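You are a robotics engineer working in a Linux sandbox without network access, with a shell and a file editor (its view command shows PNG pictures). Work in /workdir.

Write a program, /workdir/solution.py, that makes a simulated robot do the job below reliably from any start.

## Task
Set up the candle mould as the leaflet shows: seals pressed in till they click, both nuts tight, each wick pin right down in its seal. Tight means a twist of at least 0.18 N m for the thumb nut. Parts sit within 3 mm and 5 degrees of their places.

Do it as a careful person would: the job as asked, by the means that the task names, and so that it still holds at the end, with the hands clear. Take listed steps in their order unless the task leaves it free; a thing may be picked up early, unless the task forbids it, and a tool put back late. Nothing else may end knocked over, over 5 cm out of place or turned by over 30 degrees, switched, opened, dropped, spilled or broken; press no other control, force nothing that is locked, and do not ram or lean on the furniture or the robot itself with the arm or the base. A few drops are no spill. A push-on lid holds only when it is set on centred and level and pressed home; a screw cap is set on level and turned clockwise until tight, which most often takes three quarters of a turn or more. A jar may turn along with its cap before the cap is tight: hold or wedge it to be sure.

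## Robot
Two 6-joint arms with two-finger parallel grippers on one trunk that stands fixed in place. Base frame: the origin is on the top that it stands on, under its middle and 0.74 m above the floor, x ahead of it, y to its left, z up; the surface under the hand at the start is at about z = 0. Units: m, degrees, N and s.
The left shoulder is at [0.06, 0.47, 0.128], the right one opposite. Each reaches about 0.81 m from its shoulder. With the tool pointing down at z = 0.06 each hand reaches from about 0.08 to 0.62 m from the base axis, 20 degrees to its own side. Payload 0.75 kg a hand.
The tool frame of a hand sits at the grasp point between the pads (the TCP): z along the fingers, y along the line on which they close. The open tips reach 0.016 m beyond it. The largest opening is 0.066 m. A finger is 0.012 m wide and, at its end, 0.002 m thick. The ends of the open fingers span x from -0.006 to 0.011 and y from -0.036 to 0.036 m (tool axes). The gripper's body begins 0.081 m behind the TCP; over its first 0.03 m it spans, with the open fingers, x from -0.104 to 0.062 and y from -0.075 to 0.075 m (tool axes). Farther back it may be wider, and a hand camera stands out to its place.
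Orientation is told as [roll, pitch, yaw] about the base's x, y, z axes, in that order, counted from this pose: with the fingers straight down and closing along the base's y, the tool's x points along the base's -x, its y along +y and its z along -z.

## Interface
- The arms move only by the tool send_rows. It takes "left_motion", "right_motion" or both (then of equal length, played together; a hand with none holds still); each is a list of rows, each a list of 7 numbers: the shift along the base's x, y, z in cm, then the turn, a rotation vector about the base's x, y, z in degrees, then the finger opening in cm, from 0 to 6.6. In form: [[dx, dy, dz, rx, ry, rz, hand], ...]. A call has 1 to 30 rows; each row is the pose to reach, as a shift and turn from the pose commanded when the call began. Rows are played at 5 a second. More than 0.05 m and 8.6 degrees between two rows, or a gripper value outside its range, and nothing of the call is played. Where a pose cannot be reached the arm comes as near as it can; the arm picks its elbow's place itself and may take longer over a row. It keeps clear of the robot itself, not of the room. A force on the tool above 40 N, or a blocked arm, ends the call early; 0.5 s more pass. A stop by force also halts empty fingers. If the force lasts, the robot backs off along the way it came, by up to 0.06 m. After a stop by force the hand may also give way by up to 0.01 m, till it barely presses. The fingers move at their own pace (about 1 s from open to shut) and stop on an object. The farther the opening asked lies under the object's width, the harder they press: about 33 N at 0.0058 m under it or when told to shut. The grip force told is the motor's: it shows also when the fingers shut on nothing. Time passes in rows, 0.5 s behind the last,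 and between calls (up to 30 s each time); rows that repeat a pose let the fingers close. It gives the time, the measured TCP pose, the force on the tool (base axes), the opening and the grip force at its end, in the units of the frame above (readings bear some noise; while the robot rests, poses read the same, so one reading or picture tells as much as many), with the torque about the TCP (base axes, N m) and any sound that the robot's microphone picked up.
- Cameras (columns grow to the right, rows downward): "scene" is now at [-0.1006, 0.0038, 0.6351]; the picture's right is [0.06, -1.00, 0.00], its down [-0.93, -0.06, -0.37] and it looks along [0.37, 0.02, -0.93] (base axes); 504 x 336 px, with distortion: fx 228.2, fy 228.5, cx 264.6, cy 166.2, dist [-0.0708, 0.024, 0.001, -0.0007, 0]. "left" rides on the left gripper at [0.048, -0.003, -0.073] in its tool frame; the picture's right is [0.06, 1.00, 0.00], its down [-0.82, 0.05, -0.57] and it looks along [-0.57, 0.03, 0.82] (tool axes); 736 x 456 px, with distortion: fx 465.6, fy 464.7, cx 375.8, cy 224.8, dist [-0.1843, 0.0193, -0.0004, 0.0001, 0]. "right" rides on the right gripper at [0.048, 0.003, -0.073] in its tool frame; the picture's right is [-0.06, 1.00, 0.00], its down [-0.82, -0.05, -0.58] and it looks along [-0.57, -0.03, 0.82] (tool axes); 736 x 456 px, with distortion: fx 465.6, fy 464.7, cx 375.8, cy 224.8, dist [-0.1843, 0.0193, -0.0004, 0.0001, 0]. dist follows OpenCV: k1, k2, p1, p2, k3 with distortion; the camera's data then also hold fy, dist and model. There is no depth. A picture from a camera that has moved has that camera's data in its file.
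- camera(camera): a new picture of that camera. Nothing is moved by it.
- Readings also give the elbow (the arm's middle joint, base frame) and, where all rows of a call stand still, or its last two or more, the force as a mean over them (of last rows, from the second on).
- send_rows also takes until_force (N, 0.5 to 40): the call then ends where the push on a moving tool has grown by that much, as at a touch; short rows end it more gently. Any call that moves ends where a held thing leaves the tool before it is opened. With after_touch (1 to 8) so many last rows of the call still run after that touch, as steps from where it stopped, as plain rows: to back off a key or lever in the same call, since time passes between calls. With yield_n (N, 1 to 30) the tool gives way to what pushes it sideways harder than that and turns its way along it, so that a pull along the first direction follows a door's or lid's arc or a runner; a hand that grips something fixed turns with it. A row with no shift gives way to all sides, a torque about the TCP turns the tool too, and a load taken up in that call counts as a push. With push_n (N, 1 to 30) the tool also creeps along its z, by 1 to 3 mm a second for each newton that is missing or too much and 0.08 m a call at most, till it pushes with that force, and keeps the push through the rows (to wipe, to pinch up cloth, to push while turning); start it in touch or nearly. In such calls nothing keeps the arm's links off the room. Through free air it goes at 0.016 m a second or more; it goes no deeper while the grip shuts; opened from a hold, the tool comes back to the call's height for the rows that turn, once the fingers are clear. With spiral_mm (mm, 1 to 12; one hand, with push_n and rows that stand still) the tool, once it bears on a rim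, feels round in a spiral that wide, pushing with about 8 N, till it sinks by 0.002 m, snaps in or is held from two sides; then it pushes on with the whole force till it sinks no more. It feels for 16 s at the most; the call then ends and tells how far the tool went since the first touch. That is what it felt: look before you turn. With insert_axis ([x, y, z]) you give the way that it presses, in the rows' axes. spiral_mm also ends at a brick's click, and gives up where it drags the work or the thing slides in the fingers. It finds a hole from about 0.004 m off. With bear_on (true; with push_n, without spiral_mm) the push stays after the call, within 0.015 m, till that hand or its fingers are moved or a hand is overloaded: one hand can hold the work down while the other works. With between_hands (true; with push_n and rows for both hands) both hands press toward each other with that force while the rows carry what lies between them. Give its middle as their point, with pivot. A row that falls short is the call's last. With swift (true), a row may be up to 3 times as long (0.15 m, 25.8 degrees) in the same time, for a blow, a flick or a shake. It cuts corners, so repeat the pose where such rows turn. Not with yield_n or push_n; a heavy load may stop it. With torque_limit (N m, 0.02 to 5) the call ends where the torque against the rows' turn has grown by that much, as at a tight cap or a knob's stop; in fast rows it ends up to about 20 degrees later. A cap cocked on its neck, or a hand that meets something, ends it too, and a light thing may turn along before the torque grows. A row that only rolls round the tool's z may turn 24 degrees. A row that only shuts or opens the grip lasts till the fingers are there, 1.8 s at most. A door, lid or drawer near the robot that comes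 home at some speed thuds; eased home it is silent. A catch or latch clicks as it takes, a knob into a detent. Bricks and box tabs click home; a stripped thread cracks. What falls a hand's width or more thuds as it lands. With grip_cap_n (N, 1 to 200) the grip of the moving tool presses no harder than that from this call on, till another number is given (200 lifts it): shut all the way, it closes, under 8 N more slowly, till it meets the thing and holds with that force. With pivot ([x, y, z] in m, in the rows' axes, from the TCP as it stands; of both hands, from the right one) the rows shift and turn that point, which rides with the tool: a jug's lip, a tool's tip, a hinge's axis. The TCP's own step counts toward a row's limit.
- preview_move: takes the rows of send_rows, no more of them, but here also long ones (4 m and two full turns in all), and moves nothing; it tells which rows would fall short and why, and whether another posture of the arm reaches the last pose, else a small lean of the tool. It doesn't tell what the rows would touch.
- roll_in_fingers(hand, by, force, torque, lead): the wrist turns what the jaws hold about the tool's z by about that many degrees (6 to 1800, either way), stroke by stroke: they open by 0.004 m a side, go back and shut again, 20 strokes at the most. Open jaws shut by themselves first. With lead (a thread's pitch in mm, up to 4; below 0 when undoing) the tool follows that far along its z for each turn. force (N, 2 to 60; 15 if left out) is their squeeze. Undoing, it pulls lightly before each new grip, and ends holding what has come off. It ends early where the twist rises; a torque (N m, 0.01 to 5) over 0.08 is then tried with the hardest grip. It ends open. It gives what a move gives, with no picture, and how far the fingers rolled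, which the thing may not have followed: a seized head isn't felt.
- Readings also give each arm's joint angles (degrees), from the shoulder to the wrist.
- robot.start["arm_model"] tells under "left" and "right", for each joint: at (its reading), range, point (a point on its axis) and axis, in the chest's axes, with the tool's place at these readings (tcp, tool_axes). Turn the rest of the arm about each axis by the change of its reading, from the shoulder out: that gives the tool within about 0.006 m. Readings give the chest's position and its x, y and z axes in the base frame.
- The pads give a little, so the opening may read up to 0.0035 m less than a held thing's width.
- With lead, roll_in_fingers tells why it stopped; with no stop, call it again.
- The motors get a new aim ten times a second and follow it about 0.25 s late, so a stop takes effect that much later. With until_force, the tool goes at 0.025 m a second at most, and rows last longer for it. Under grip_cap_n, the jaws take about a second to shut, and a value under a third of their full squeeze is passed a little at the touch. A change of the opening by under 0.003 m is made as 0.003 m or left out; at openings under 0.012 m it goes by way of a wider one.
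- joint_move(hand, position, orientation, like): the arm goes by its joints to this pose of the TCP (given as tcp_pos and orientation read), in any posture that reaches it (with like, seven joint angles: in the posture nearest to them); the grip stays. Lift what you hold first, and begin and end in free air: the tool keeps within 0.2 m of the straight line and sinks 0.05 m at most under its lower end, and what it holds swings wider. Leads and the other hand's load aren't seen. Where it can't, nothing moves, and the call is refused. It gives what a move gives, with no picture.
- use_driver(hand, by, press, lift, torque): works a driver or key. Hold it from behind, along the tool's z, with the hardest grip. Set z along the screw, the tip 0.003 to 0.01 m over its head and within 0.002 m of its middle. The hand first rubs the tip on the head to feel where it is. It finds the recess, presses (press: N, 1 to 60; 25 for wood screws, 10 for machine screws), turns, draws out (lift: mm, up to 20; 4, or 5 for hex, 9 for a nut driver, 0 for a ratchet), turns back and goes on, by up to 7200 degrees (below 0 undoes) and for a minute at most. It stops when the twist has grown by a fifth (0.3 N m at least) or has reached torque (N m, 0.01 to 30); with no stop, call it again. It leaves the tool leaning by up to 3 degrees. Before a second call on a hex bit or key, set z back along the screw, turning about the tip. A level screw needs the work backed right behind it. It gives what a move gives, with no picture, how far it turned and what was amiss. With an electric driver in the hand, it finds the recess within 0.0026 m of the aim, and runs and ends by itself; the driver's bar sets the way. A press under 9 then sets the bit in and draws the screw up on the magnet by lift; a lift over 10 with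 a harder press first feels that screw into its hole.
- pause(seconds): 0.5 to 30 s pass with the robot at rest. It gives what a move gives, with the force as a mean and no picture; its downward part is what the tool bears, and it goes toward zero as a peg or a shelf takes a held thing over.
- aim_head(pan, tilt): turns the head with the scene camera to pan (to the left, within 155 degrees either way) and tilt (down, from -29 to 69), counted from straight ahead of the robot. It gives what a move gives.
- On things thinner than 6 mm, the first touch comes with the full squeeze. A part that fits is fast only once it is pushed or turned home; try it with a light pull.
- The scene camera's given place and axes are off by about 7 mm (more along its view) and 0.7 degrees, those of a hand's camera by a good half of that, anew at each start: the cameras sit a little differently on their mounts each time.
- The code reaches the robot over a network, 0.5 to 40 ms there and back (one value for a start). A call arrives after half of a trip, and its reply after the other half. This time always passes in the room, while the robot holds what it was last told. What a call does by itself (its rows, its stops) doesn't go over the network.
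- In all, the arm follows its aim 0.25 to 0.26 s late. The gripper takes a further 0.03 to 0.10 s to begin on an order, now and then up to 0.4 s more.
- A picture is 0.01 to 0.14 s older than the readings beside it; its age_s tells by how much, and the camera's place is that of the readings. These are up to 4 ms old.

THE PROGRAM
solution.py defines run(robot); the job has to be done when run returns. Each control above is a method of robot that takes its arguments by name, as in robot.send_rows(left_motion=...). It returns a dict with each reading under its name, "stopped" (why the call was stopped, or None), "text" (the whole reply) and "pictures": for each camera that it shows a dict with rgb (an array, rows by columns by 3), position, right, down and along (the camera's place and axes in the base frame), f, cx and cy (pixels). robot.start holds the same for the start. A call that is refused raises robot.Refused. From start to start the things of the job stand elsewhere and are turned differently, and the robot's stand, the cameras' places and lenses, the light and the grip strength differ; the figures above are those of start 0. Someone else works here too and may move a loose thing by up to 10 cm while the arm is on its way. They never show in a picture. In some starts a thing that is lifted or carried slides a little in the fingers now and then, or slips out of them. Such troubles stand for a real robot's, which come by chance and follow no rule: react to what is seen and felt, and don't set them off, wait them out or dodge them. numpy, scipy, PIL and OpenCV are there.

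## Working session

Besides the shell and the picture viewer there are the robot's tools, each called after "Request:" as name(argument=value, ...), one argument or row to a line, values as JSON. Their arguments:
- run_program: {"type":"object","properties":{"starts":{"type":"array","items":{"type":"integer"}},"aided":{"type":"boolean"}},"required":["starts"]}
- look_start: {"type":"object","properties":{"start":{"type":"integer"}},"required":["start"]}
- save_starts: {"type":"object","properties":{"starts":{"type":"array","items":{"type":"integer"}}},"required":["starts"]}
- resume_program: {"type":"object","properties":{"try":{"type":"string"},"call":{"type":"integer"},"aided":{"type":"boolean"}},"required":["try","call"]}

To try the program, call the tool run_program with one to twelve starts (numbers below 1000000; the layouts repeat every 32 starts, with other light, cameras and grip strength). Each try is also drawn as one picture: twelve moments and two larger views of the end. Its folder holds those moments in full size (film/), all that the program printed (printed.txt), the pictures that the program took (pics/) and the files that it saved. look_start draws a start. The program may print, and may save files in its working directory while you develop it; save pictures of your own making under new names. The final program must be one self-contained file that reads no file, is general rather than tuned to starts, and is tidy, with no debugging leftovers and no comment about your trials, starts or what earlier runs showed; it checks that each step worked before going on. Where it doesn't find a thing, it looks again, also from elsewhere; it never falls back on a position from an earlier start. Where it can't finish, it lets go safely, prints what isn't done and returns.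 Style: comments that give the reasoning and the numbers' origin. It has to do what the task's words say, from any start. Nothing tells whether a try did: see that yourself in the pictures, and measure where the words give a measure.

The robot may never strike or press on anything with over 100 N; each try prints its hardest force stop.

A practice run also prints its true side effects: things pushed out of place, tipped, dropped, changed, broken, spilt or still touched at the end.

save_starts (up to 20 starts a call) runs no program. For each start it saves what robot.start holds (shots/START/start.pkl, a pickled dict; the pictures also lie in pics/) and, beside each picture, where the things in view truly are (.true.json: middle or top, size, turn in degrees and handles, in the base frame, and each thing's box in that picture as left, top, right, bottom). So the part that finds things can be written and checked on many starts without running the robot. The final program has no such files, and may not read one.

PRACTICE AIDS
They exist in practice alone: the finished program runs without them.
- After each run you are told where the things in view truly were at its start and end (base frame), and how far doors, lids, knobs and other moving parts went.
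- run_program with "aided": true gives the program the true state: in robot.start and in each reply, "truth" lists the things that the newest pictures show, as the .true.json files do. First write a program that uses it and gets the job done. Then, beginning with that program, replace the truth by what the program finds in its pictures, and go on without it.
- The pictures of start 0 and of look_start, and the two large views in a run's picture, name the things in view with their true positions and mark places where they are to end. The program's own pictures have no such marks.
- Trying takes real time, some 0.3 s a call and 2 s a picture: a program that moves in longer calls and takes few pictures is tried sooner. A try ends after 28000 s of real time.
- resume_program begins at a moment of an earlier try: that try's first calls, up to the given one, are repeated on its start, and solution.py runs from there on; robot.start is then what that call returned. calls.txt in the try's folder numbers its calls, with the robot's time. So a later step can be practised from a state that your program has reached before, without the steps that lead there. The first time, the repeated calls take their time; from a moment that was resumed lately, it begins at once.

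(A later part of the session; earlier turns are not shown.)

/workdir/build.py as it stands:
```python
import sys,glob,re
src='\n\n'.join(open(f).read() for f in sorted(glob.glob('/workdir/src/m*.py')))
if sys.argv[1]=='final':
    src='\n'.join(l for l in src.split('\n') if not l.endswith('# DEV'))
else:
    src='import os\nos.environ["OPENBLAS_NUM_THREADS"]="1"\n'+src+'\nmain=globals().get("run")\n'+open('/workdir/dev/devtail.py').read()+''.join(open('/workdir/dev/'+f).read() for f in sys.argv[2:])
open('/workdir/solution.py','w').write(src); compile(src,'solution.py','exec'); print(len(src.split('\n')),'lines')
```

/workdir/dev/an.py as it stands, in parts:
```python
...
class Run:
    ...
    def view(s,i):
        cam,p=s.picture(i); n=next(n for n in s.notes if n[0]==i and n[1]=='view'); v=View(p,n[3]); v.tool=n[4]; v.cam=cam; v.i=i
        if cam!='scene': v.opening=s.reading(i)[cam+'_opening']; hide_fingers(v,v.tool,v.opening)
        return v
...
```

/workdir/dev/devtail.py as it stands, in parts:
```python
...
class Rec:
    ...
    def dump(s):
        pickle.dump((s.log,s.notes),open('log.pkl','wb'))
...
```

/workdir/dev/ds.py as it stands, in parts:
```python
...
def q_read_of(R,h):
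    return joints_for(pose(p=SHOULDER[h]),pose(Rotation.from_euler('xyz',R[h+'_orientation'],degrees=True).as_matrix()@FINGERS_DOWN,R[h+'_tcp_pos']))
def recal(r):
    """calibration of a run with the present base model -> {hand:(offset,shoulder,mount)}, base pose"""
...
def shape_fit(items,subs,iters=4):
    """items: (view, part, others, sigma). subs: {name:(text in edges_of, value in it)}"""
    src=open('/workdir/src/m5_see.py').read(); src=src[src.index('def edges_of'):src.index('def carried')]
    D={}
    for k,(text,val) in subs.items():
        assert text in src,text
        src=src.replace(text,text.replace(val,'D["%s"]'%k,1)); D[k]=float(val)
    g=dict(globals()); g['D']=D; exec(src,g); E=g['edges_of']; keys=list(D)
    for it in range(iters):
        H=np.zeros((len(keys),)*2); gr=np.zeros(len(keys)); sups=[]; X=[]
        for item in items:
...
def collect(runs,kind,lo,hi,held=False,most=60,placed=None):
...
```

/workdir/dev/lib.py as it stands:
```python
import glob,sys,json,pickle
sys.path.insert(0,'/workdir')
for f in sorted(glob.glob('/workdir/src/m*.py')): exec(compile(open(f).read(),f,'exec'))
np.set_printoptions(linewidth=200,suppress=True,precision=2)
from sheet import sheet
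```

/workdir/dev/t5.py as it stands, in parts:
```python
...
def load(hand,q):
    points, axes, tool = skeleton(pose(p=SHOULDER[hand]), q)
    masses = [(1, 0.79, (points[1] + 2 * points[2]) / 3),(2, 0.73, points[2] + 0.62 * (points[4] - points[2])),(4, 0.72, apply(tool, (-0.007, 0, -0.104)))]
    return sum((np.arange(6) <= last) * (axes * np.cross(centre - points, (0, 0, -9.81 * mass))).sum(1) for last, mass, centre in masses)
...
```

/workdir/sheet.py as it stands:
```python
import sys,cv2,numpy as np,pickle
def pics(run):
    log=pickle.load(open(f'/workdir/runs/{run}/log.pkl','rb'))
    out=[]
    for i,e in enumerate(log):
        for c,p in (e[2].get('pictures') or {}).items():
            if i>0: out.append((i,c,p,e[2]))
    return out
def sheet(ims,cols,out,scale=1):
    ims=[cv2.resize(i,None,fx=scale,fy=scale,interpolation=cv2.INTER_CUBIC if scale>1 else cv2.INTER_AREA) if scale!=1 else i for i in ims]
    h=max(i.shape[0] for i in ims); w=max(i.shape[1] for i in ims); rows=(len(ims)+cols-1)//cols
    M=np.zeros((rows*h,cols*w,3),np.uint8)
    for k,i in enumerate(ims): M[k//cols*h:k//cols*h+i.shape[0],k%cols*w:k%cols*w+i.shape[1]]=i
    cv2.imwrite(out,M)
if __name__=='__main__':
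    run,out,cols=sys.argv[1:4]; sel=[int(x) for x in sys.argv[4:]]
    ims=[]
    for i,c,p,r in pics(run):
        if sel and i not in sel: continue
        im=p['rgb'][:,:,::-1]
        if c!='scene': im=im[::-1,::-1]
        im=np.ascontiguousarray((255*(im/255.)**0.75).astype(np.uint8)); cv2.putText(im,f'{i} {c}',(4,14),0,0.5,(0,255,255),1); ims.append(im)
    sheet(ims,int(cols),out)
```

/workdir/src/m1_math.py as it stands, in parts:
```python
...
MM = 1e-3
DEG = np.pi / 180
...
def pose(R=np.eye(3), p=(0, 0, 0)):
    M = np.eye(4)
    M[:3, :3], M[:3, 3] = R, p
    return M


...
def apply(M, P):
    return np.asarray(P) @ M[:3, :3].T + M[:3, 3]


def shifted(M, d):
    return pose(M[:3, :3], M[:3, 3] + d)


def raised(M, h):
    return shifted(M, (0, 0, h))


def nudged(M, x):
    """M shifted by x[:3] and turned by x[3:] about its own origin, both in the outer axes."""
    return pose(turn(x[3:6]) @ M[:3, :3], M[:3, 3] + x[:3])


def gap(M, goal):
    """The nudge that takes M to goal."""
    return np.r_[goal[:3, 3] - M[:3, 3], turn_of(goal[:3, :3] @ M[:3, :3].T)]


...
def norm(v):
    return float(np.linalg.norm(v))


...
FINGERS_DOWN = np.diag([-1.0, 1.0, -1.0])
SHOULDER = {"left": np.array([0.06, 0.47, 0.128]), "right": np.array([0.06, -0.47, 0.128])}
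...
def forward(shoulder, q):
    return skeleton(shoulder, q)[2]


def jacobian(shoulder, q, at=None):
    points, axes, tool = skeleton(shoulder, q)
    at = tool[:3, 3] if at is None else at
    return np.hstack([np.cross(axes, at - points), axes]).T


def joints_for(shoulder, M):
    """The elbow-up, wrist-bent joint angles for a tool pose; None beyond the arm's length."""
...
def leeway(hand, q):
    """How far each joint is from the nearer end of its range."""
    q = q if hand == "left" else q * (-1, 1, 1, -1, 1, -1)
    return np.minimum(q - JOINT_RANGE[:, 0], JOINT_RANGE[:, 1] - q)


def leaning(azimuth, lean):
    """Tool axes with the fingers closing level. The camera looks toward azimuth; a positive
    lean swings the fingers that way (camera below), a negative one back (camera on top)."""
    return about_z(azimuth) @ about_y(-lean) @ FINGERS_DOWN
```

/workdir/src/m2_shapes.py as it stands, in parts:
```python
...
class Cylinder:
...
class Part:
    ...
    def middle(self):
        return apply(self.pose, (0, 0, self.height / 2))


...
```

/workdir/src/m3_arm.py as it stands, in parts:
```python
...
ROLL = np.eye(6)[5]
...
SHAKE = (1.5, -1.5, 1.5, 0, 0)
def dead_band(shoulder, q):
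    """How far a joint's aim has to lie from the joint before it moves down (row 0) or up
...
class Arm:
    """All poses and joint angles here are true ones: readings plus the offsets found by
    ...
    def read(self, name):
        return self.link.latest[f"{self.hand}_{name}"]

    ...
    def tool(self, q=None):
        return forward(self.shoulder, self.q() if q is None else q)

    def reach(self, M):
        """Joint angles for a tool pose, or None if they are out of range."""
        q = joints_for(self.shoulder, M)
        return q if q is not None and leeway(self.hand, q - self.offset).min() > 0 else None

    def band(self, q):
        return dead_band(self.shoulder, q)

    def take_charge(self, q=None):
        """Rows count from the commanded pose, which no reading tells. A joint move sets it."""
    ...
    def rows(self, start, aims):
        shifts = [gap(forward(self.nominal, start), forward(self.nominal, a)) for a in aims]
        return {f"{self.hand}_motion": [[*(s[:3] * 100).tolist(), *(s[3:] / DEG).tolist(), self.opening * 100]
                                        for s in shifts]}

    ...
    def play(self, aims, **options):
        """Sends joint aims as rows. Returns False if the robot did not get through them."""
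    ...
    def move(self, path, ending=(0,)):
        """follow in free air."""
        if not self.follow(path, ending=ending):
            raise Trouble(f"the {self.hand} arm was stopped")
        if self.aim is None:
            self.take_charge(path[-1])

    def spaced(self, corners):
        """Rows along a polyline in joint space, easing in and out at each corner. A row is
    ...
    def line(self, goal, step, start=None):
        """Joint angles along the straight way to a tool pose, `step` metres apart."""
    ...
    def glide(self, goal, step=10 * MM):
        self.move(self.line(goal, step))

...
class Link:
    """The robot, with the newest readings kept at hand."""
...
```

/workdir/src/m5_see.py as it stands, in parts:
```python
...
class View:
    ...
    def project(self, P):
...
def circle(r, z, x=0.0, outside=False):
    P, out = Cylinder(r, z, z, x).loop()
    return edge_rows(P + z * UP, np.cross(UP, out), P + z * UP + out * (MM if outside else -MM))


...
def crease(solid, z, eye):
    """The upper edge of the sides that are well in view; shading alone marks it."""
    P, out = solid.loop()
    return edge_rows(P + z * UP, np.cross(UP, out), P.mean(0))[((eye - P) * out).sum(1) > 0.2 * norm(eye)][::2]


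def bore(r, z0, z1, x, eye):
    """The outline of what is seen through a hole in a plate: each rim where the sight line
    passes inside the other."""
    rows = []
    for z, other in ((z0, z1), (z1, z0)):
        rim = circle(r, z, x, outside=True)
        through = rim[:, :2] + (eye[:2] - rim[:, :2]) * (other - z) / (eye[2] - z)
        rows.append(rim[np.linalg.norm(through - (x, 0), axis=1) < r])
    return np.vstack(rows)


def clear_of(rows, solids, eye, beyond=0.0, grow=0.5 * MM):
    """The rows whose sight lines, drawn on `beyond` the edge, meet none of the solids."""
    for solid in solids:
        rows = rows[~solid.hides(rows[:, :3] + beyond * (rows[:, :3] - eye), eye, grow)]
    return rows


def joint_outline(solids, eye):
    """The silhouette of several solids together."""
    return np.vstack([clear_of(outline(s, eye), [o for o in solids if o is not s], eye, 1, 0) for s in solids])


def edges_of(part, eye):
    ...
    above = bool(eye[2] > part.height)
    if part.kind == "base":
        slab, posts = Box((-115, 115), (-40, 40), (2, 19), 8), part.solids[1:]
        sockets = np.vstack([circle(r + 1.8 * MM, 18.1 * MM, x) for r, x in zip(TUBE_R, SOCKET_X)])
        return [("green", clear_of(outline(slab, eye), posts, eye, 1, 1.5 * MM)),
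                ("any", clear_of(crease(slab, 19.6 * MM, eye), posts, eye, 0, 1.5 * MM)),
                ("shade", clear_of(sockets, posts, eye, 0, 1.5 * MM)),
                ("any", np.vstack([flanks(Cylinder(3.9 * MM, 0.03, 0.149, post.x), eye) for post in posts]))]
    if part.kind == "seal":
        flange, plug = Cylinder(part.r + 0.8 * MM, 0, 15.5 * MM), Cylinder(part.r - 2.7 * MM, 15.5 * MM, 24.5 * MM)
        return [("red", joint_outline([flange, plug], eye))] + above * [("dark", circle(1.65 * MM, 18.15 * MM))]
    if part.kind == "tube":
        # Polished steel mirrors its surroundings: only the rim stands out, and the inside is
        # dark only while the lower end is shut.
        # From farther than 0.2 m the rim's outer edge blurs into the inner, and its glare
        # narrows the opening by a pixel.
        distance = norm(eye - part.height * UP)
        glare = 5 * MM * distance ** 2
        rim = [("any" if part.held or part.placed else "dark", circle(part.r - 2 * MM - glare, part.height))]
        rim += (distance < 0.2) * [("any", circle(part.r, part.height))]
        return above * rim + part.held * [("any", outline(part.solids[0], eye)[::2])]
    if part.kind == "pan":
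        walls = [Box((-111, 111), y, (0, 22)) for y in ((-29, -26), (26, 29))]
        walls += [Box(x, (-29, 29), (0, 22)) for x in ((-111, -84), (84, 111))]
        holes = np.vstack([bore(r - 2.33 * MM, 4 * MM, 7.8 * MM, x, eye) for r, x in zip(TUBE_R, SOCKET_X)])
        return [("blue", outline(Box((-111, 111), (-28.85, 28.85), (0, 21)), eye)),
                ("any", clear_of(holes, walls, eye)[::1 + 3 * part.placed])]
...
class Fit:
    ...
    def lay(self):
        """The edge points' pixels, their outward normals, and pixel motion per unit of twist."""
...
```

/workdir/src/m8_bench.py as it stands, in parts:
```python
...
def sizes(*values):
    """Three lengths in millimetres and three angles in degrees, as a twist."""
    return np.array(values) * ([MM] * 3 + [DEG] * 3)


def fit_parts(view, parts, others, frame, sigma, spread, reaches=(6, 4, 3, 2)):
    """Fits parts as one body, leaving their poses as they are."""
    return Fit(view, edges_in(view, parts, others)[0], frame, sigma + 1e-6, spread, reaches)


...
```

```bash
cd /workdir && python3 - <<'E'
def sub(f,a,b,n=1):
    s=open(f).read(); assert s.count(a)>=1,(f,a); open(f,'w').write(s.replace(a,b,n))
f='src/m5_see.py'
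sub(f,"Cylinder(part.r + 0.8 * MM, 0, 15.5 * MM), Cylinder(part.r - 2.7 * MM, 15.5 * MM, 24.5 * MM)","Cylinder(part.r + MM, 0, 15.3 * MM), Cylinder(part.r - 2.5 * MM, 15.3 * MM, 24.8 * MM)")
sub(f,"circle(1.65 * MM, 18.15 * MM)","circle(1.75 * MM, 18.25 * MM)")
sub(f,"glare = 5 * MM * distance ** 2","glare = 1.4 * MM * distance")
sub(f,"part.r - 2 * MM - glare","part.r - 1.45 * MM - glare")
sub(f,"narrows the opening by a pixel.","narrows the opening by half a pixel.")
E
cd dev && python3 - <<'E'
from ds import *
ims=[]
for name,idx in (('025_start3',(79,85)),('025_start12',(60,70)),('025_start1',(56,66))):
    r=Run(name)
    for i in idx:
        v=r.view(i); n=[n for n in r.notes if n[0]==i and n[1] in('measure','grasp')][0]; p=Part('seal',0,n[6]); p.held=n[1]=='grasp'
        if p.held: p.squash=min(1,(v.opening+.5*MM)/(2*p.r-5.4*MM))
        f=fit_parts(v,[p],[],pose(p=p.middle()),sizes(3,3,3,0,0,0),sizes(2,2,2,0,0,0))
        u=v.project(apply(p.pose,(0,0,.012))).astype(int); h=130; im=np.pad(v.rgb[:,:,::-1],((h,h),(h,h),(0,0)))[u[1]:u[1]+2*h,u[0]:u[0]+2*h]; im=cv2.resize((255*(im/255)**.7).astype(np.uint8),None,fx=2,fy=2,interpolation=cv2.INTER_CUBIC)
        for q,s in list(zip(f.lay()[0],f.snug)): cv2.circle(im,tuple(np.int32((q-u+h+.5)*2).tolist()),1,(0,255,0) if s>.5 else (255,255,0),-1)
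        ims.append(im); print(i,f.support,f.x[:3]/MM,p.squash)
sheet(ims[::2]+ims[1::2],3,'/workdir/v/a.png',.95)
E
```

```text
79 0.9367428293190241 [ 1.31 -0.11 -1.3 ] 1.0
85 0.725633146719057 [ 0.58  0.91 -0.93] 0.9774436090225564
60 0.7830005244703908 [-0.51  1.23 -0.92] 1.0
70 0.5583814013020679 [-0.56  2.19 -1.48] 1
56 0.8141509672226375 [ 0.09 -0.11 -1.57] 1.0
66 0.724469603023746 [-0.19 -0.08 -1.09] 0.9548872180451128
```

View /workdir/v/a.png

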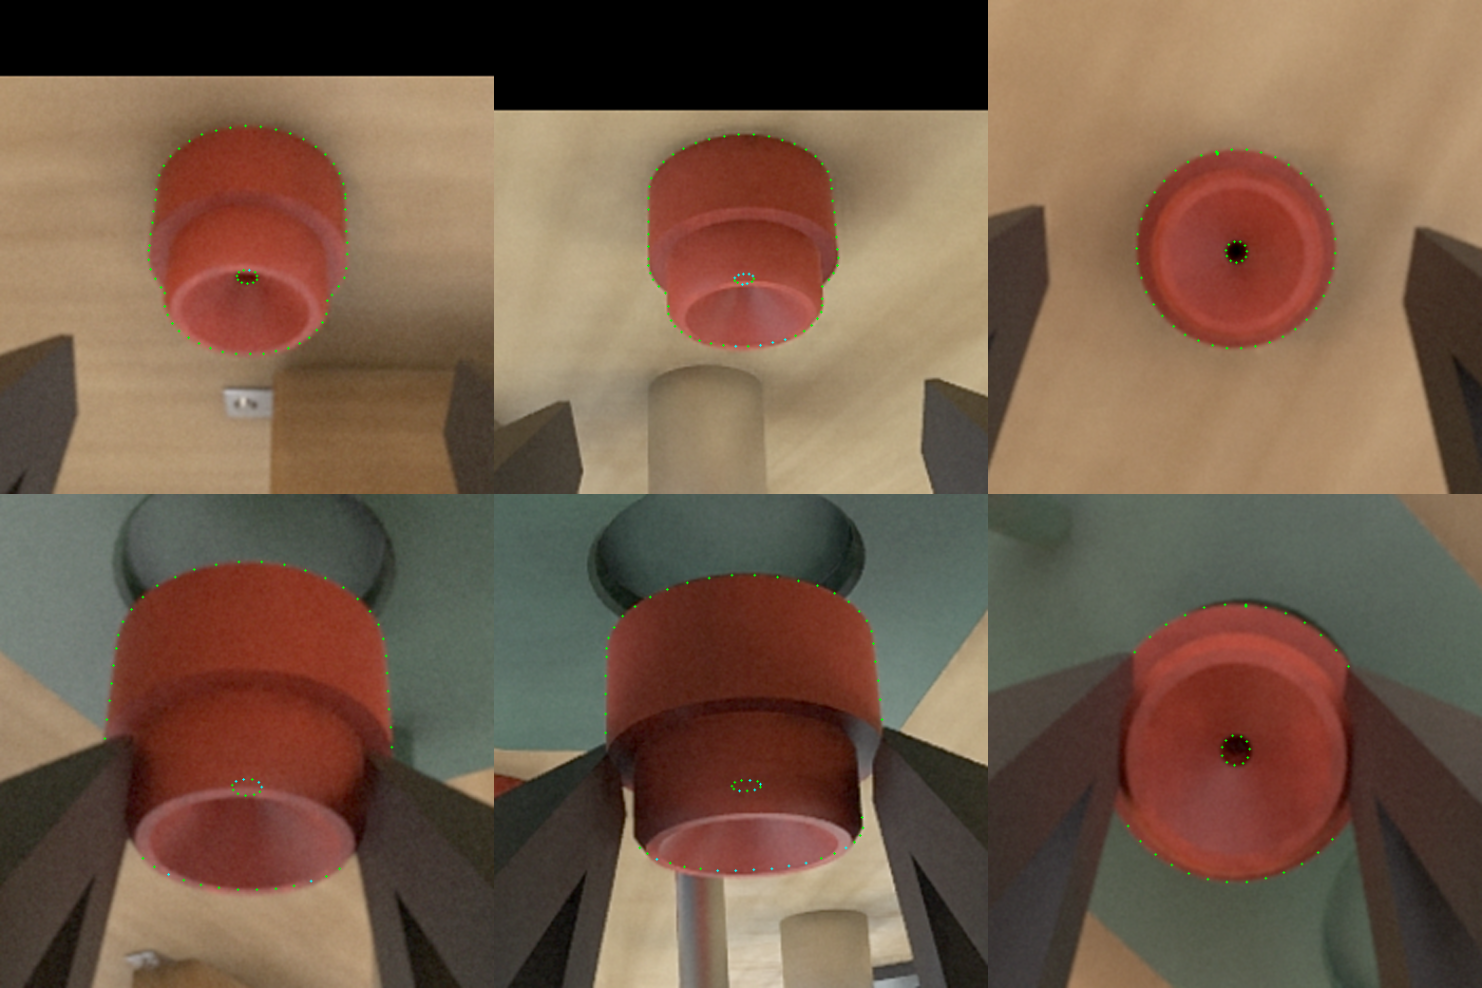

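```bash
cd /workdir && python3 - <<'E'
def sub(f,a,b,n=1):
    s=open(f).read(); assert s.count(a)>=1,(f,a); open(f,'w').write(s.replace(a,b,n))
f='src/m5_see.py'
s=open(f).read()
a=s.index('    if part.kind == "seal":\n        flange'); b=s.index('    if part.kind == "tube":\n        # Pol')
s=s[:a]+'''    if part.kind == "seal":
        flange, plug = Cylinder(part.r + 1.0 * MM, 0, 15.1 * MM), Cylinder(part.r - 2.4 * MM, 15 * MM, 24.1 * MM)
        crown, funnel = Cylinder(part.r - 4.2 * MM, 24 * MM, 27.0 * MM), part.r - 5.3 * MM
        hole = seen_through(circle(1.75 * MM, 18.25 * MM), funnel - MM, part.height, 0, eye)
        shading = [crease(flange, 15.05 * MM, eye), circle(funnel, 26.9 * MM)[::2]] * (norm(eye) < 0.2)
        return [("red", joint_outline([flange, plug, crown], eye))] + above * [("dark", hole)] + [("any", rows) for rows in shading]
'''+s[b:]
a=s.index('def bore('); b=s.index('def clear_of(')
s=s[:a]+'''def seen_through(rows, r, z, x, eye):
    """The rows whose sight lines pass through a level circle."""
    through = rows[:, :2] + (eye[:2] - rows[:, :2]) * (z - rows[:, 2:3]) / (eye[2] - rows[:, 2:3])
    return rows[np.linalg.norm(through - (x, 0), axis=1) < r]


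def bore(r, z0, z1, x, eye):
    """The outline of what is seen through a hole in a plate."""
    return np.vstack([seen_through(circle(r, z, x, outside=True), r, other, x, eye) for z, other in ((z0, z1), (z1, z0))])


'''+s[b:]
open(f,'w').write(s)
E
cd dev && cat > r4.py <<'E'
from ds import *
RN=['021_start3','021_start12']+['025_start%d'%s for s in(1,3,12)]
S={'fr':('part.r + 1.0 * MM','1.0'),'fz':('15.1 * MM','15.1'),'pr':('part.r - 2.4 * MM','2.4'),'pz':('24.1 * MM','24.1'),'cr':('part.r - 4.2 * MM','4.2'),'ur':('part.r - 5.3 * MM','5.3'),'uz':('26.9 * MM','26.9'),'kz':('15.05 * MM','15.05'),'hr':('circle(1.75 * MM','1.75'),'hz':('18.25 * MM','18.25')}
A=collect(RN,'seal',.05,.2,placed=False); shape_fit(A,S)
B=collect(RN,'seal',.05,.2,held=True)
for it in B: it[1].squash=min(1,(it[0].opening+.5*MM)/(2*it[1].r-5.4*MM))
B=[(v,p,r,sizes(4,4,1.5,2,2,0)) for v,p,r,s in B]
shape_fit(A+B,S)
E
python3 r4.py; python3 - <<'E'
from ds import *
np.set_printoptions(precision=2,floatmode='fixed',sign=' ')
def show(name,lo,hi,h):
    r=Run(name); cal,B=recal(r); o,s,m=cal[h]; aim=None
    for i in range(1,hi+1):
        nm,k,R=r.log[i]
        if nm=='joint_move' and k['hand']==h: aim=pose(Rotation.from_euler('xyz',k['orientation'],degrees=True).as_matrix()@FINGERS_DOWN,k['position'])
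        if nm=='send_rows' and h+'_motion' in k:
            x=np.array(k[h+'_motion'][-1][:6]); aim=nudged(aim,np.r_[x[:3]/100,x[3:]*DEG])
            if i>=lo:
                q=q_read_of(R,h); qa=joints_for(pose(p=SHOULDER[h]),aim); b=dead_band(s,q+o)
                print(i,len(k[h+'_motion']),'q',q/DEG,'lag',(qa-q)/DEG,'z %.1f'%(forward(s,q+o)[2,3]/MM))
    print('band',b/DEG)
show('025_start12',60,67,'right'); show('025_start12',70,75,'right'); show('025_start3',85,90,'left')
E
```

```text
seal 11 items
fr 1.01 fz 15.28 pr 2.29 pz 24.22 cr 4.32 ur 5.29 uz 26.87 kz 15.10 hr 1.78 hz 18.26 | sup 0.79 p10 0.73 dz 0.04 11
fr 1.01 fz 15.29 pr 2.27 pz 24.24 cr 4.44 ur 5.30 uz 26.76 kz 15.10 hr 1.78 hz 18.24 | sup 0.81 p10 0.74 dz -0.08 11
fr 1.02 fz 15.27 pr 2.28 pz 24.25 cr 4.50 ur 5.30 uz 26.65 kz 15.10 hr 1.78 hz 18.24 | sup 0.82 p10 0.74 dz -0.06 11
fr 1.01 fz 15.29 pr 2.29 pz 24.28 cr 4.53 ur 5.30 uz 26.55 kz 15.11 hr 1.78 hz 18.24 | sup 0.82 p10 0.74 dz -0.06 11
sd [0.04 0.2  0.11 0.22 0.12 0.05 0.15 0.13 0.04 0.13]
seal 10 items
fr 1.01 fz 15.31 pr 2.27 pz 24.18 cr 4.28 ur 5.31 uz 26.80 kz 15.14 hr 1.80 hz 18.30 | sup 0.76 p10 0.66 dz -0.12 21
fr 1.00 fz 15.36 pr 2.27 pz 24.27 cr 4.36 ur 5.32 uz 26.66 kz 15.18 hr 1.82 hz 18.32 | sup 0.76 p10 0.64 dz -0.18 21
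fr 1.01 fz 15.36 pr 2.27 pz 24.28 cr 4.42 ur 5.31 uz 26.56 kz 15.20 hr 1.83 hz 18.31 | sup 0.76 p10 0.63 dz -0.09 21
fr 1.01 fz 15.37 pr 2.29 pz 24.33 cr 4.45 ur 5.32 uz 26.51 kz 15.21 hr 1.83 hz 18.31 | sup 0.76 p10 0.62 dz -0.07 21
sd [0.04 0.17 0.1  0.19 0.09 0.04 0.09 0.1  0.03 0.09]
61 5 q [ 71.66  43.43  60.13  37.73  47.32 -59.19] lag [ 0.11 -0.51 -0.70  0.21 -0.12 -0.10] z 77.4
62 8 q [ 71.68  46.62  63.22  41.48  42.56 -64.65] lag [ 0.06 -0.53  0.05  0.02 -0.67  0.22] z 31.9
63 6 q [ 71.49  46.71  62.65  41.12  42.66 -64.02] lag [-0.05 -0.63 -0.63  0.08  0.07 -0.09] z 34.0
64 6 q [ 71.63  46.78  62.90  40.82  43.04 -63.85] lag [ 0.08 -0.70 -0.27  0.30 -0.09 -0.37] z 30.7
65 6 q [ 71.46  46.77  62.34  41.25  43.03 -64.18] lag [-0.05 -0.69 -0.68  0.03 -0.09  0.02] z 35.1
66 6 q [ 71.68  46.84  62.89  40.64  42.93 -63.69] lag [ 0.01 -0.75 -0.40  0.46 -0.02 -0.29] z 30.0
67 2 q [ 71.65  46.84  62.88  40.97  42.95 -63.95] lag [ 0.03 -0.76 -0.39  0.13 -0.04 -0.03] z 30.5
band [[-0.14 -2.19 -0.89  0.09 -0.21 -0.10]
 [ 0.14 -0.31 -0.08  0.29  0.11  0.10]]
71 3 q [ 54.22  28.23  91.07  43.24  39.43 -73.99] lag [ 0.09 -0.24 -1.05 -0.17  0.07  0.27] z 51.4
72 6 q [ 54.15  28.44  90.53  42.64  40.01 -72.98] lag [-0.13 -0.45 -0.54  0.43 -0.16 -0.75] z 51.4
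73 6 q [ 54.07  28.47  90.36  42.63  40.35 -73.20] lag [-0.10 -0.47 -0.72  0.50 -0.02 -0.58] z 52.0
74 6 q [ 54.28  28.37  90.91  42.72  39.39 -73.55] lag [ 0.04 -1.99 -0.16  0.51  0.13 -0.34] z 50.3
75 6 q [ 54.13  28.31  90.28  42.62  40.20 -73.13] lag [-0.15 -1.77 -0.54  0.56 -0.01 -0.71] z 54.0
band [[-0.14 -1.84 -0.83  0.08 -0.19 -0.10]
 [ 0.14 -0.22 -0.07  0.28  0.13  0.10]]
86 4 q [ -70.76   48.06   52.28   24.75   97.47 -120.93] lag [-0.14 -0.86  0.60  0.41 -0.62 -0.20] z 57.6
87 6 q [ -70.79   48.13   52.90   25.07   97.07 -120.88] lag [-0.11 -0.92 -0.23  0.10 -0.04 -0.21] z 54.5
88 6 q [ -70.79   48.12   52.23   24.94   97.53 -120.86] lag [-0.08 -0.92 -0.40  0.03 -0.09 -0.21] z 57.6
89 6 q [ -70.80   48.12   52.92   24.82   97.10 -120.83] lag [ 0.18 -0.91 -0.35  0.15  0.02 -0.24] z 54.2
90 6 q [ -70.79   48.14   52.49   24.88   97.20 -120.72] lag [ 0.17 -0.93 -0.63  0.29  0.22 -0.35] z 56.0
band [[-0.14 -2.11 -0.79  0.10 -0.10 -0.10]
 [ 0.14 -0.29 -0.06  0.30  0.22  0.10]]
```

```bash
cd /workdir && python3 - <<'E'
def sub(f,a,b,n=1):
    s=open(f).read(); assert s.count(a)>=1,(f,a); open(f,'w').write(s.replace(a,b,n))
f='src/m5_see.py'
sub(f,"Cylinder(part.r + 1.0 * MM, 0, 15.1 * MM), Cylinder(part.r - 2.4 * MM, 15 * MM, 24.1 * MM)","Cylinder(part.r + MM, 0, 15.3 * MM), Cylinder(part.r - 2.3 * MM, 15 * MM, 24.3 * MM)")
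sub(f,"part.r - 4.2 * MM, 24 * MM, 27.0 * MM","part.r - 4.4 * MM, 24 * MM, part.height")
sub(f,"circle(1.75 * MM, 18.25 * MM)","circle(1.8 * MM, 18.3 * MM)")
sub(f,"15.05 * MM, eye), circle(funnel, 26.9 * MM)","15.2 * MM, eye), circle(funnel, 26.6 * MM)")
E
cat > dev/x3.py <<'E'

def main(robot):
    link=Link(robot); arms=[Arm(link,h) for h in SHOULDER]; rng=np.random.default_rng(int(abs(robot.start['left_tcp_pos'][0])*1e5)+int(robot.start['left_force'][0]*10)+100)
    for a in arms: a.take_charge()
    def err(a,goal): return gap(goal,a.tool())
    def ok(e): return norm(e[:2])<.4*MM and abs(e[2])<1.5*MM
    def solve(a,goal,shoulder=False):
        q=a.q(); w=np.array([1,1,.3,.04,.04,.04]); miss=gap(a.tool(),goal)*w; J=jacobian(a.shoulder,q)*w[:,None]
        for used in (np.arange(6)!=1,np.ones(6)):
            step=np.linalg.solve((J*used).T@(J*used)+1e-5*np.eye(6),(J*used).T@miss)
            if norm(miss-J@step)<.35*MM: break
        return q+step
    def aim_for(a,q,shrink=1):
        here=a.q(); low,high=a.band(q); mid=(low+high)/2; low,high=mid+(low-mid)*shrink,mid+(high-mid)*shrink
        lag=np.clip(a.lag(),*a.band(q)); d=q-here
        return q-a.offset+np.where(d>.03*DEG,high,np.where(d<-.03*DEG,low,lag))
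    out=[]
    for a in arms:
        o=[b for b in arms if b is not a][0]
        o.move(o.spaced([o.q(),o.reach(pose(FINGERS_DOWN,(0.3,SHOULDER[o.hand][1],0.32)))]))
        for t in range(4):
            while True:
                goal=pose(leaning(rng.uniform(0,6.3),rng.uniform(-30,40)*DEG),(rng.uniform(.2,.3),rng.uniform(-.1,.12),.22)); q=a.reach(goal)
                if q is not None and leeway(a.hand,q).min()>5*DEG and a.reach(raised(goal,.02)) is not None: break
            a.move(a.spaced([a.q(),a.reach(raised(goal,.02))]))
            for V in range(7):
                g=shifted(goal,np.r_[rng.normal(0,1.5*MM,2),0]); a.glide(raised(goal,.015))
                E=[]
                if V<5:
                    a.glide(g,5*MM); E.append(err(a,g))
                    for k in range(4):
                        if ok(E[-1]): break
                        new=aim_for(a,solve(a,g),.5 if V==2 else 1); old=a.aim; ramp_=[old+(new-old)*j/4 for j in(1,2,3,4)]
                        rows={0:[new,new],1:[new]+[new+r*DEG*ROLL for r in SHAKE],2:[new]+[new+r*DEG*ROLL for r in SHAKE],3:[r+s*1.5*DEG*ROLL for r,s in zip(ramp_,(1,-1,1,-1))]+[new,new],4:ramp_+[new]}[V]
                        a.play(rows); E.append(err(a,g))
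                    a.glide(raised(g,-5*MM),2*MM)
                elif V==5:
                    c=np.zeros(6)
                    for k in range(5):
                        if k: a.glide(raised(nudged(g,c),.012))
                        a.move(a.line(nudged(g,c),3*MM,raised(nudged(g,c),.012))); E.append(err(a,g))
                        if ok(E[-1]): break
                        c-=E[-1]*(1,1,.5,.5,.5,.5)
                    a.move(a.line(raised(nudged(g,c),-5*MM),2*MM,nudged(g,c)))
                else:
                    for h in (9,6,3,0):
                        a.move([a.reach(raised(g,h*MM))]); E.append(err(a,raised(g,h*MM)))
                    a.glide(raised(g,-5*MM),2*MM)
                out.append((V,E,err(a,raised(g,-5*MM))))
    pickle.dump(out,open('out.pkl','wb'))
E
python3 build.py dev x3.py
```

```text
2133 lines
```

Request:
run_program(
  starts=[3,12],
)

```text
start 3: the program ran to its end; ended at 527 s after 361 calls; force stops 0; side effects: none; picture: runs/026_start3/film.png
truly, at the start (base frame, m): small mould tube middle [0.186, -0.037, 0.038], turned 42.0 degrees; medium mould tube middle [0.362, 0.322, 0.038], turned -71.0 degrees; large mould tube middle [0.504, 0.338, 0.038], turned -180.0 degrees; pouring pan middle [0.093, -0.201, 0.011], turned -63.0 degrees; wick bridge middle [0.332, -0.279, 0.008], turned -75.0 degrees; wick pin middle [0.436, 0.284, 0.072], turned -90.0 degrees; wick pin middle [0.436, 0.24, 0.072], turned -90.0 degrees; wick pin middle [0.436, 0.194, 0.072], turned -90.0 degrees; small seal middle [0.366, 0.173, 0.014], turned -88.0 degrees; medium seal middle [0.278, 0.397, 0.014], turned 4.0 degrees; large seal middle [0.257, 0.154, 0.014], turned 137.0 degrees; thumb nut middle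 [0.432, -0.175, 0.008], turned 72.0 degrees; thumb nut middle [0.407, -0.365, 0.008], turned -162.0 degrees; mould base middle [0.305, -0.03, 0.076], turned -90.0 degrees; mould leaflet middle [0.604, 0.032, 0.133], turned -89.0 degrees
truly, at the end (base frame, m): small mould tube middle [0.186, -0.037, 0.038], turned 42.0 degrees; medium mould tube middle [0.362, 0.322, 0.038], turned -71.0 degrees; large mould tube middle [0.504, 0.338, 0.038], turned -180.0 degrees; pouring pan middle [0.093, -0.201, 0.011], turned -63.0 degrees; wick bridge middle [0.332, -0.279, 0.008], turned -75.0 degrees; wick pin middle [0.436, 0.284, 0.072], turned -90.0 degrees; wick pin middle [0.436, 0.24, 0.072], turned -90.0 degrees; wick pin middle [0.436, 0.194, 0.072], turned -90.0 degrees; small seal middle [0.366, 0.173, 0.014], turned -88.0 degrees; medium seal middle [0.278, 0.397, 0.014], turned 4.0 degrees; large seal middle [0.257, 0.154, 0.014], turned 137.0 degrees; thumb nut middle [0.432, -0.175, 0.008], turned 72.0 degrees; thumb nut middle [0.407, -0.365, 0.008], turned -162.0 degrees; mould base middle [0.305, -0.03, 0.076], turned -90.0 degrees; mould leaflet middle [0.604, 0.032, 0.133], turned -89.0 degrees
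real 446 cpu 7 calls 362

start 12: the program ran to its end; ended at 445 s after 314 calls; force stops 0; side effects: none; picture: runs/026_start12/film.png
truly, at the start (base frame, m): small mould tube middle [0.152, 0.257, 0.038], turned 94.0 degrees; medium mould tube middle [0.219, 0.308, 0.038], turned -25.0 degrees; large mould tube middle [0.539, 0.387, 0.038], turned 29.0 degrees; pouring pan middle [0.424, -0.014, 0.011], turned -81.0 degrees; wick bridge middle [0.386, -0.294, 0.008], turned -97.0 degrees; wick pin middle [0.436, 0.285, 0.072], turned -90.0 degrees; wick pin middle [0.436, 0.24, 0.072], turned -90.0 degrees; wick pin middle [0.436, 0.195, 0.072], turned -90.0 degrees; small seal middle [0.175, 0.171, 0.014], turned 71.0 degrees; medium seal middle [0.443, 0.378, 0.014], turned 157.0 degrees; large seal middle [0.356, 0.164, 0.014], turned -80.0 degrees; thumb nut middle [0.331, -0.224, 0.008], turned -95.0 degrees; thumb nut middle [0.537, -0.264, 0.008], turned -35.0 degrees; mould base middle [0.305, -0.03, 0.076], turned -90.0 degrees; mould leaflet middle [0.597, 0.044, 0.133], turned -86.0 degrees
truly, at the end (base frame, m): small mould tube middle [0.152, 0.257, 0.038], turned 94.0 degrees; medium mould tube middle [0.219, 0.308, 0.038], turned -25.0 degrees; large mould tube middle [0.539, 0.387, 0.038], turned 29.0 degrees; pouring pan middle [0.424, -0.014, 0.011], turned -81.0 degrees; wick bridge middle [0.386, -0.294, 0.008], turned -97.0 degrees; wick pin middle [0.436, 0.285, 0.072], turned -90.0 degrees; wick pin middle [0.436, 0.24, 0.072], turned -90.0 degrees; wick pin middle [0.436, 0.195, 0.072], turned -90.0 degrees; small seal middle [0.175, 0.171, 0.014], turned 71.0 degrees; medium seal middle [0.443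, 0.378, 0.014], turned 157.0 degrees; large seal middle [0.356, 0.164, 0.014], turned -80.0 degrees; thumb nut middle [0.331, -0.224, 0.008], turned -95.0 degrees; thumb nut middle [0.537, -0.264, 0.008], turned -35.0 degrees; mould base middle [0.305, -0.03, 0.076], turned -90.0 degrees; mould leaflet middle [0.597, 0.044, 0.133], turned -86.0 degrees
real 388 cpu 6 calls 315
```

```bash
cd /workdir/dev && cat > s9.py <<'E'
from lib import *
out=sum([pickle.load(open(f,'rb')) for f in glob.glob('/workdir/runs/%s_*/out.pkl'%sys.argv[1])],[])
rms=lambda x:np.sqrt(np.mean(np.square(x)))
for V in sorted({o[0] for o in out}):
    O=[o for o in out if o[0]==V]
    print(V,len(O),'lateral by step',[round(rms([norm(E[min(k,len(E)-1)][:2])/MM for _,E,_ in O]),2) for k in range(5)],'z %.2f'%rms([E[-1][2]/MM for _,E,_ in O]),'tilt %.2f'%rms([norm(E[-1][3:])/DEG for _,E,_ in O]),'| after: lat %.2f max %.1f z %.2f+-%.2f'%(rms([norm(e[:2])/MM for *_,e in O]),max(norm(e[:2])/MM for *_,e in O),np.mean([e[2]/MM for *_,e in O]),np.std([e[2]/MM for *_,e in O])))
E
python3 s9.py 026
```

```text
0 16 lateral by step [np.float64(0.88), np.float64(0.72), np.float64(0.67), np.float64(0.47), np.float64(0.46)] z 1.25 tilt 0.31 | after: lat 0.51 max 0.7 z -0.69+-0.63
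1 16 lateral by step [np.float64(0.69), np.float64(0.78), np.float64(0.6), np.float64(0.55), np.float64(0.64)] z 1.11 tilt 0.32 | after: lat 0.60 max 1.5 z 0.12+-1.46
2 16 lateral by step [np.float64(0.95), np.float64(0.7), np.float64(0.6), np.float64(0.43), np.float64(0.37)] z 0.75 tilt 0.33 | after: lat 0.55 max 1.0 z -0.62+-0.95
3 16 lateral by step [np.float64(0.74), np.float64(0.71), np.float64(0.48), np.float64(0.55), np.float64(0.49)] z 0.81 tilt 0.32 | after: lat 0.41 max 0.7 z -0.49+-1.05
4 16 lateral by step [np.float64(1.06), np.float64(0.59), np.float64(0.73), np.float64(0.73), np.float64(0.69)] z 2.10 tilt 0.35 | after: lat 0.67 max 1.3 z -0.36+-1.21
5 16 lateral by step [np.float64(0.68), np.float64(0.81), np.float64(0.59), np.float64(0.55), np.float64(0.88)] z 0.84 tilt 0.27 | after: lat 0.90 max 2.2 z -0.17+-1.05
6 16 lateral by step [np.float64(0.57), np.float64(0.65), np.float64(0.57), np.float64(0.48), np.float64(0.48)] z 1.13 tilt 0.22 | after: lat 0.52 max 1.1 z -0.69+-0.96
```

```bash
cd /workdir/dev && cat > r3.py <<'E'
from ds import *
R20=['020_start%d'%s for s in (0,1,8,14,20,25,30)]; RN=['021_start3','021_start12']+['025_start%d'%s for s in(1,3,4,7,12)]
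for k in sys.argv[1:]:
  if k=='nut':
    S={'r':('Cylinder(13.3 * MM','13.3'),'z0':('5.5 * MM, part.height','5.5'),'rt':('circle(13.2 * MM','13.2'),'h':('circle(4 * MM, part','4')}
    for lo,hi in((.2,.45),(0.05,.2)): shape_fit(collect(RN,'nut',lo,hi,placed=False),S,3)
  if k=='pin':
    S={'r':('Cylinder(6.75 * MM','6.75'),'z0':('114 * MM','114'),'r2':('Cylinder(5.1 * MM','5.1')}
    for lo,hi in((.1,.45),): shape_fit(collect(RN,'pin',lo,hi,placed=False),S,3)
  if k=='pan':
    S={'hr':('r - 2.33 * MM','2.33'),'z0':('4 * MM, 7.8','4'),'z1':('7.8 * MM','7.8'),'top':('(0, 21)), eye','21'),'y':('28.85), (0','28.85'),'x':('111), (-28.85','111')}
    for lo,hi in((.2,.5),(0.05,.2)): shape_fit(collect(RN,'pan',lo,hi,placed=False),S,3)
  if k=='bridge':
    S={'hr':('circle(1.9 * MM','1.9'),'hz':('12.8 * MM','12.8'),'pr':('circle(4.3 * MM','4.3'),'pz':('14 * MM, x) for x in (-POST','14')}
    for lo,hi in((.2,.5),(0.05,.2)): shape_fit(collect(RN,'bridge',lo,hi,placed=False),S,3)
E
python3 r3.py nut pin > /tmp/a.txt 2>&1 & python3 r3.py pan bridge > /tmp/b.txt 2>&1; wait; cat /tmp/a.txt /tmp/b.txt
```

```text
nut 50 items
r 13.27 z0 5.33 rt 13.18 h 3.88 | sup 0.89 p10 0.89 dz -0.01 1
r 13.32 z0 5.34 rt 13.31 h 3.99 | sup 0.83 p10 0.78 dz 0.06 50
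r 13.34 z0 5.38 rt 13.34 h 4.01 | sup 0.84 p10 0.79 dz 0.02 50
sd [0.02 0.12 0.03 0.03]
nut 1 items
r 13.30 z0 4.69 rt 13.31 h 4.23 | sup 0.85 p10 0.85 dz 0.45 1
r 13.29 z0 4.61 rt 13.31 h 4.22 | sup 0.90 p10 0.90 dz -0.01 1
r 13.29 z0 4.63 rt 13.31 h 4.22 | sup 0.90 p10 0.90 dz -0.01 1
sd [0.09 0.51 0.09 0.08]
pin 34 items
r 6.68 z0 114.27 r2 5.04 | sup 0.90 p10 0.76 dz -0.04 34
r 6.67 z0 114.38 r2 5.06 | sup 0.92 p10 0.80 dz -0.02 34
r 6.67 z0 114.48 r2 5.11 | sup 0.92 p10 0.80 dz -0.02 34
sd [0.03 0.3  0.23]
numpy/_core/fromnumeric.py:3860: RuntimeWarning: Mean of empty slice.
  return _methods._mean(a, axis=axis, dtype=dtype,
numpy/_core/_methods.py:144: RuntimeWarning: invalid value encountered in scalar divide
  ret = ret.dtype.type(ret / rcount)
pan 19 items
hr 2.30 z0 3.89 z1 7.78 top 20.43 y 28.99 x 111.08 | sup 0.71 p10 0.55 dz -0.23 19
hr 2.30 z0 3.87 z1 7.72 top 20.07 y 29.04 x 111.19 | sup 0.73 p10 0.58 dz -0.07 19
hr 2.29 z0 3.88 z1 7.71 top 19.91 y 29.05 x 111.25 | sup 0.74 p10 0.60 dz 0.03 19
sd [0.04 0.13 0.23 0.13 0.08 0.11]
pan 1 items
hr 2.44 z0 4.32 z1 7.93 top 21.14 y 28.85 x 111.00 | sup 0.82 p10 0.82 dz 0.12 1
hr 2.47 z0 4.36 z1 7.92 top 21.16 y 28.85 x 111.00 | sup 0.83 p10 0.83 dz -0.00 1
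hr 2.48 z0 4.38 z1 7.91 top 21.15 y 28.85 x 111.00 | sup 0.83 p10 0.83 dz -0.01 1
sd [0.13 0.62 0.57 0.58 0.18 4.47]
bridge 7 items
hr 1.82 hz 12.77 pr 4.32 pz 14.10 | sup 0.90 p10 0.82 dz 0.00 7
hr 1.79 hz 12.78 pr 4.32 pz 14.12 | sup 0.90 p10 0.83 dz 0.01 7
hr 1.78 hz 12.80 pr 4.33 pz 14.12 | sup 0.90 p10 0.83 dz 0.01 7
sd [0.08 0.3  0.08 0.33]
bridge 0 items
Traceback (most recent call last):
  File "/workdir/dev/r3.py", line 15, in <module>
    for lo,hi in((.2,.5),(0.05,.2)): shape_fit(collect(RN,'bridge',lo,hi,placed=False),S,3)
                                     ~~~~~~~~~^^^^^^^^^^^^^^^^^^^^^^^^^^^^^^^^^^^^^^^^^^^^^
  File "/workdir/dev/ds.py", line 67, in shape_fit
    print(' '.join('%s %.2f'%(k,D[k]) for k in keys),'| sup %.2f p10 %.2f'%(np.mean(sups),np.percentile(sups,10)),'dz %.2f'%np.mean(X,0)[2],len(sups))
                                                                                          ~~~~~~~~~~~~~^^^^^^^^^
IndexError: index -1 is out of bounds for axis 0 with size 0
```

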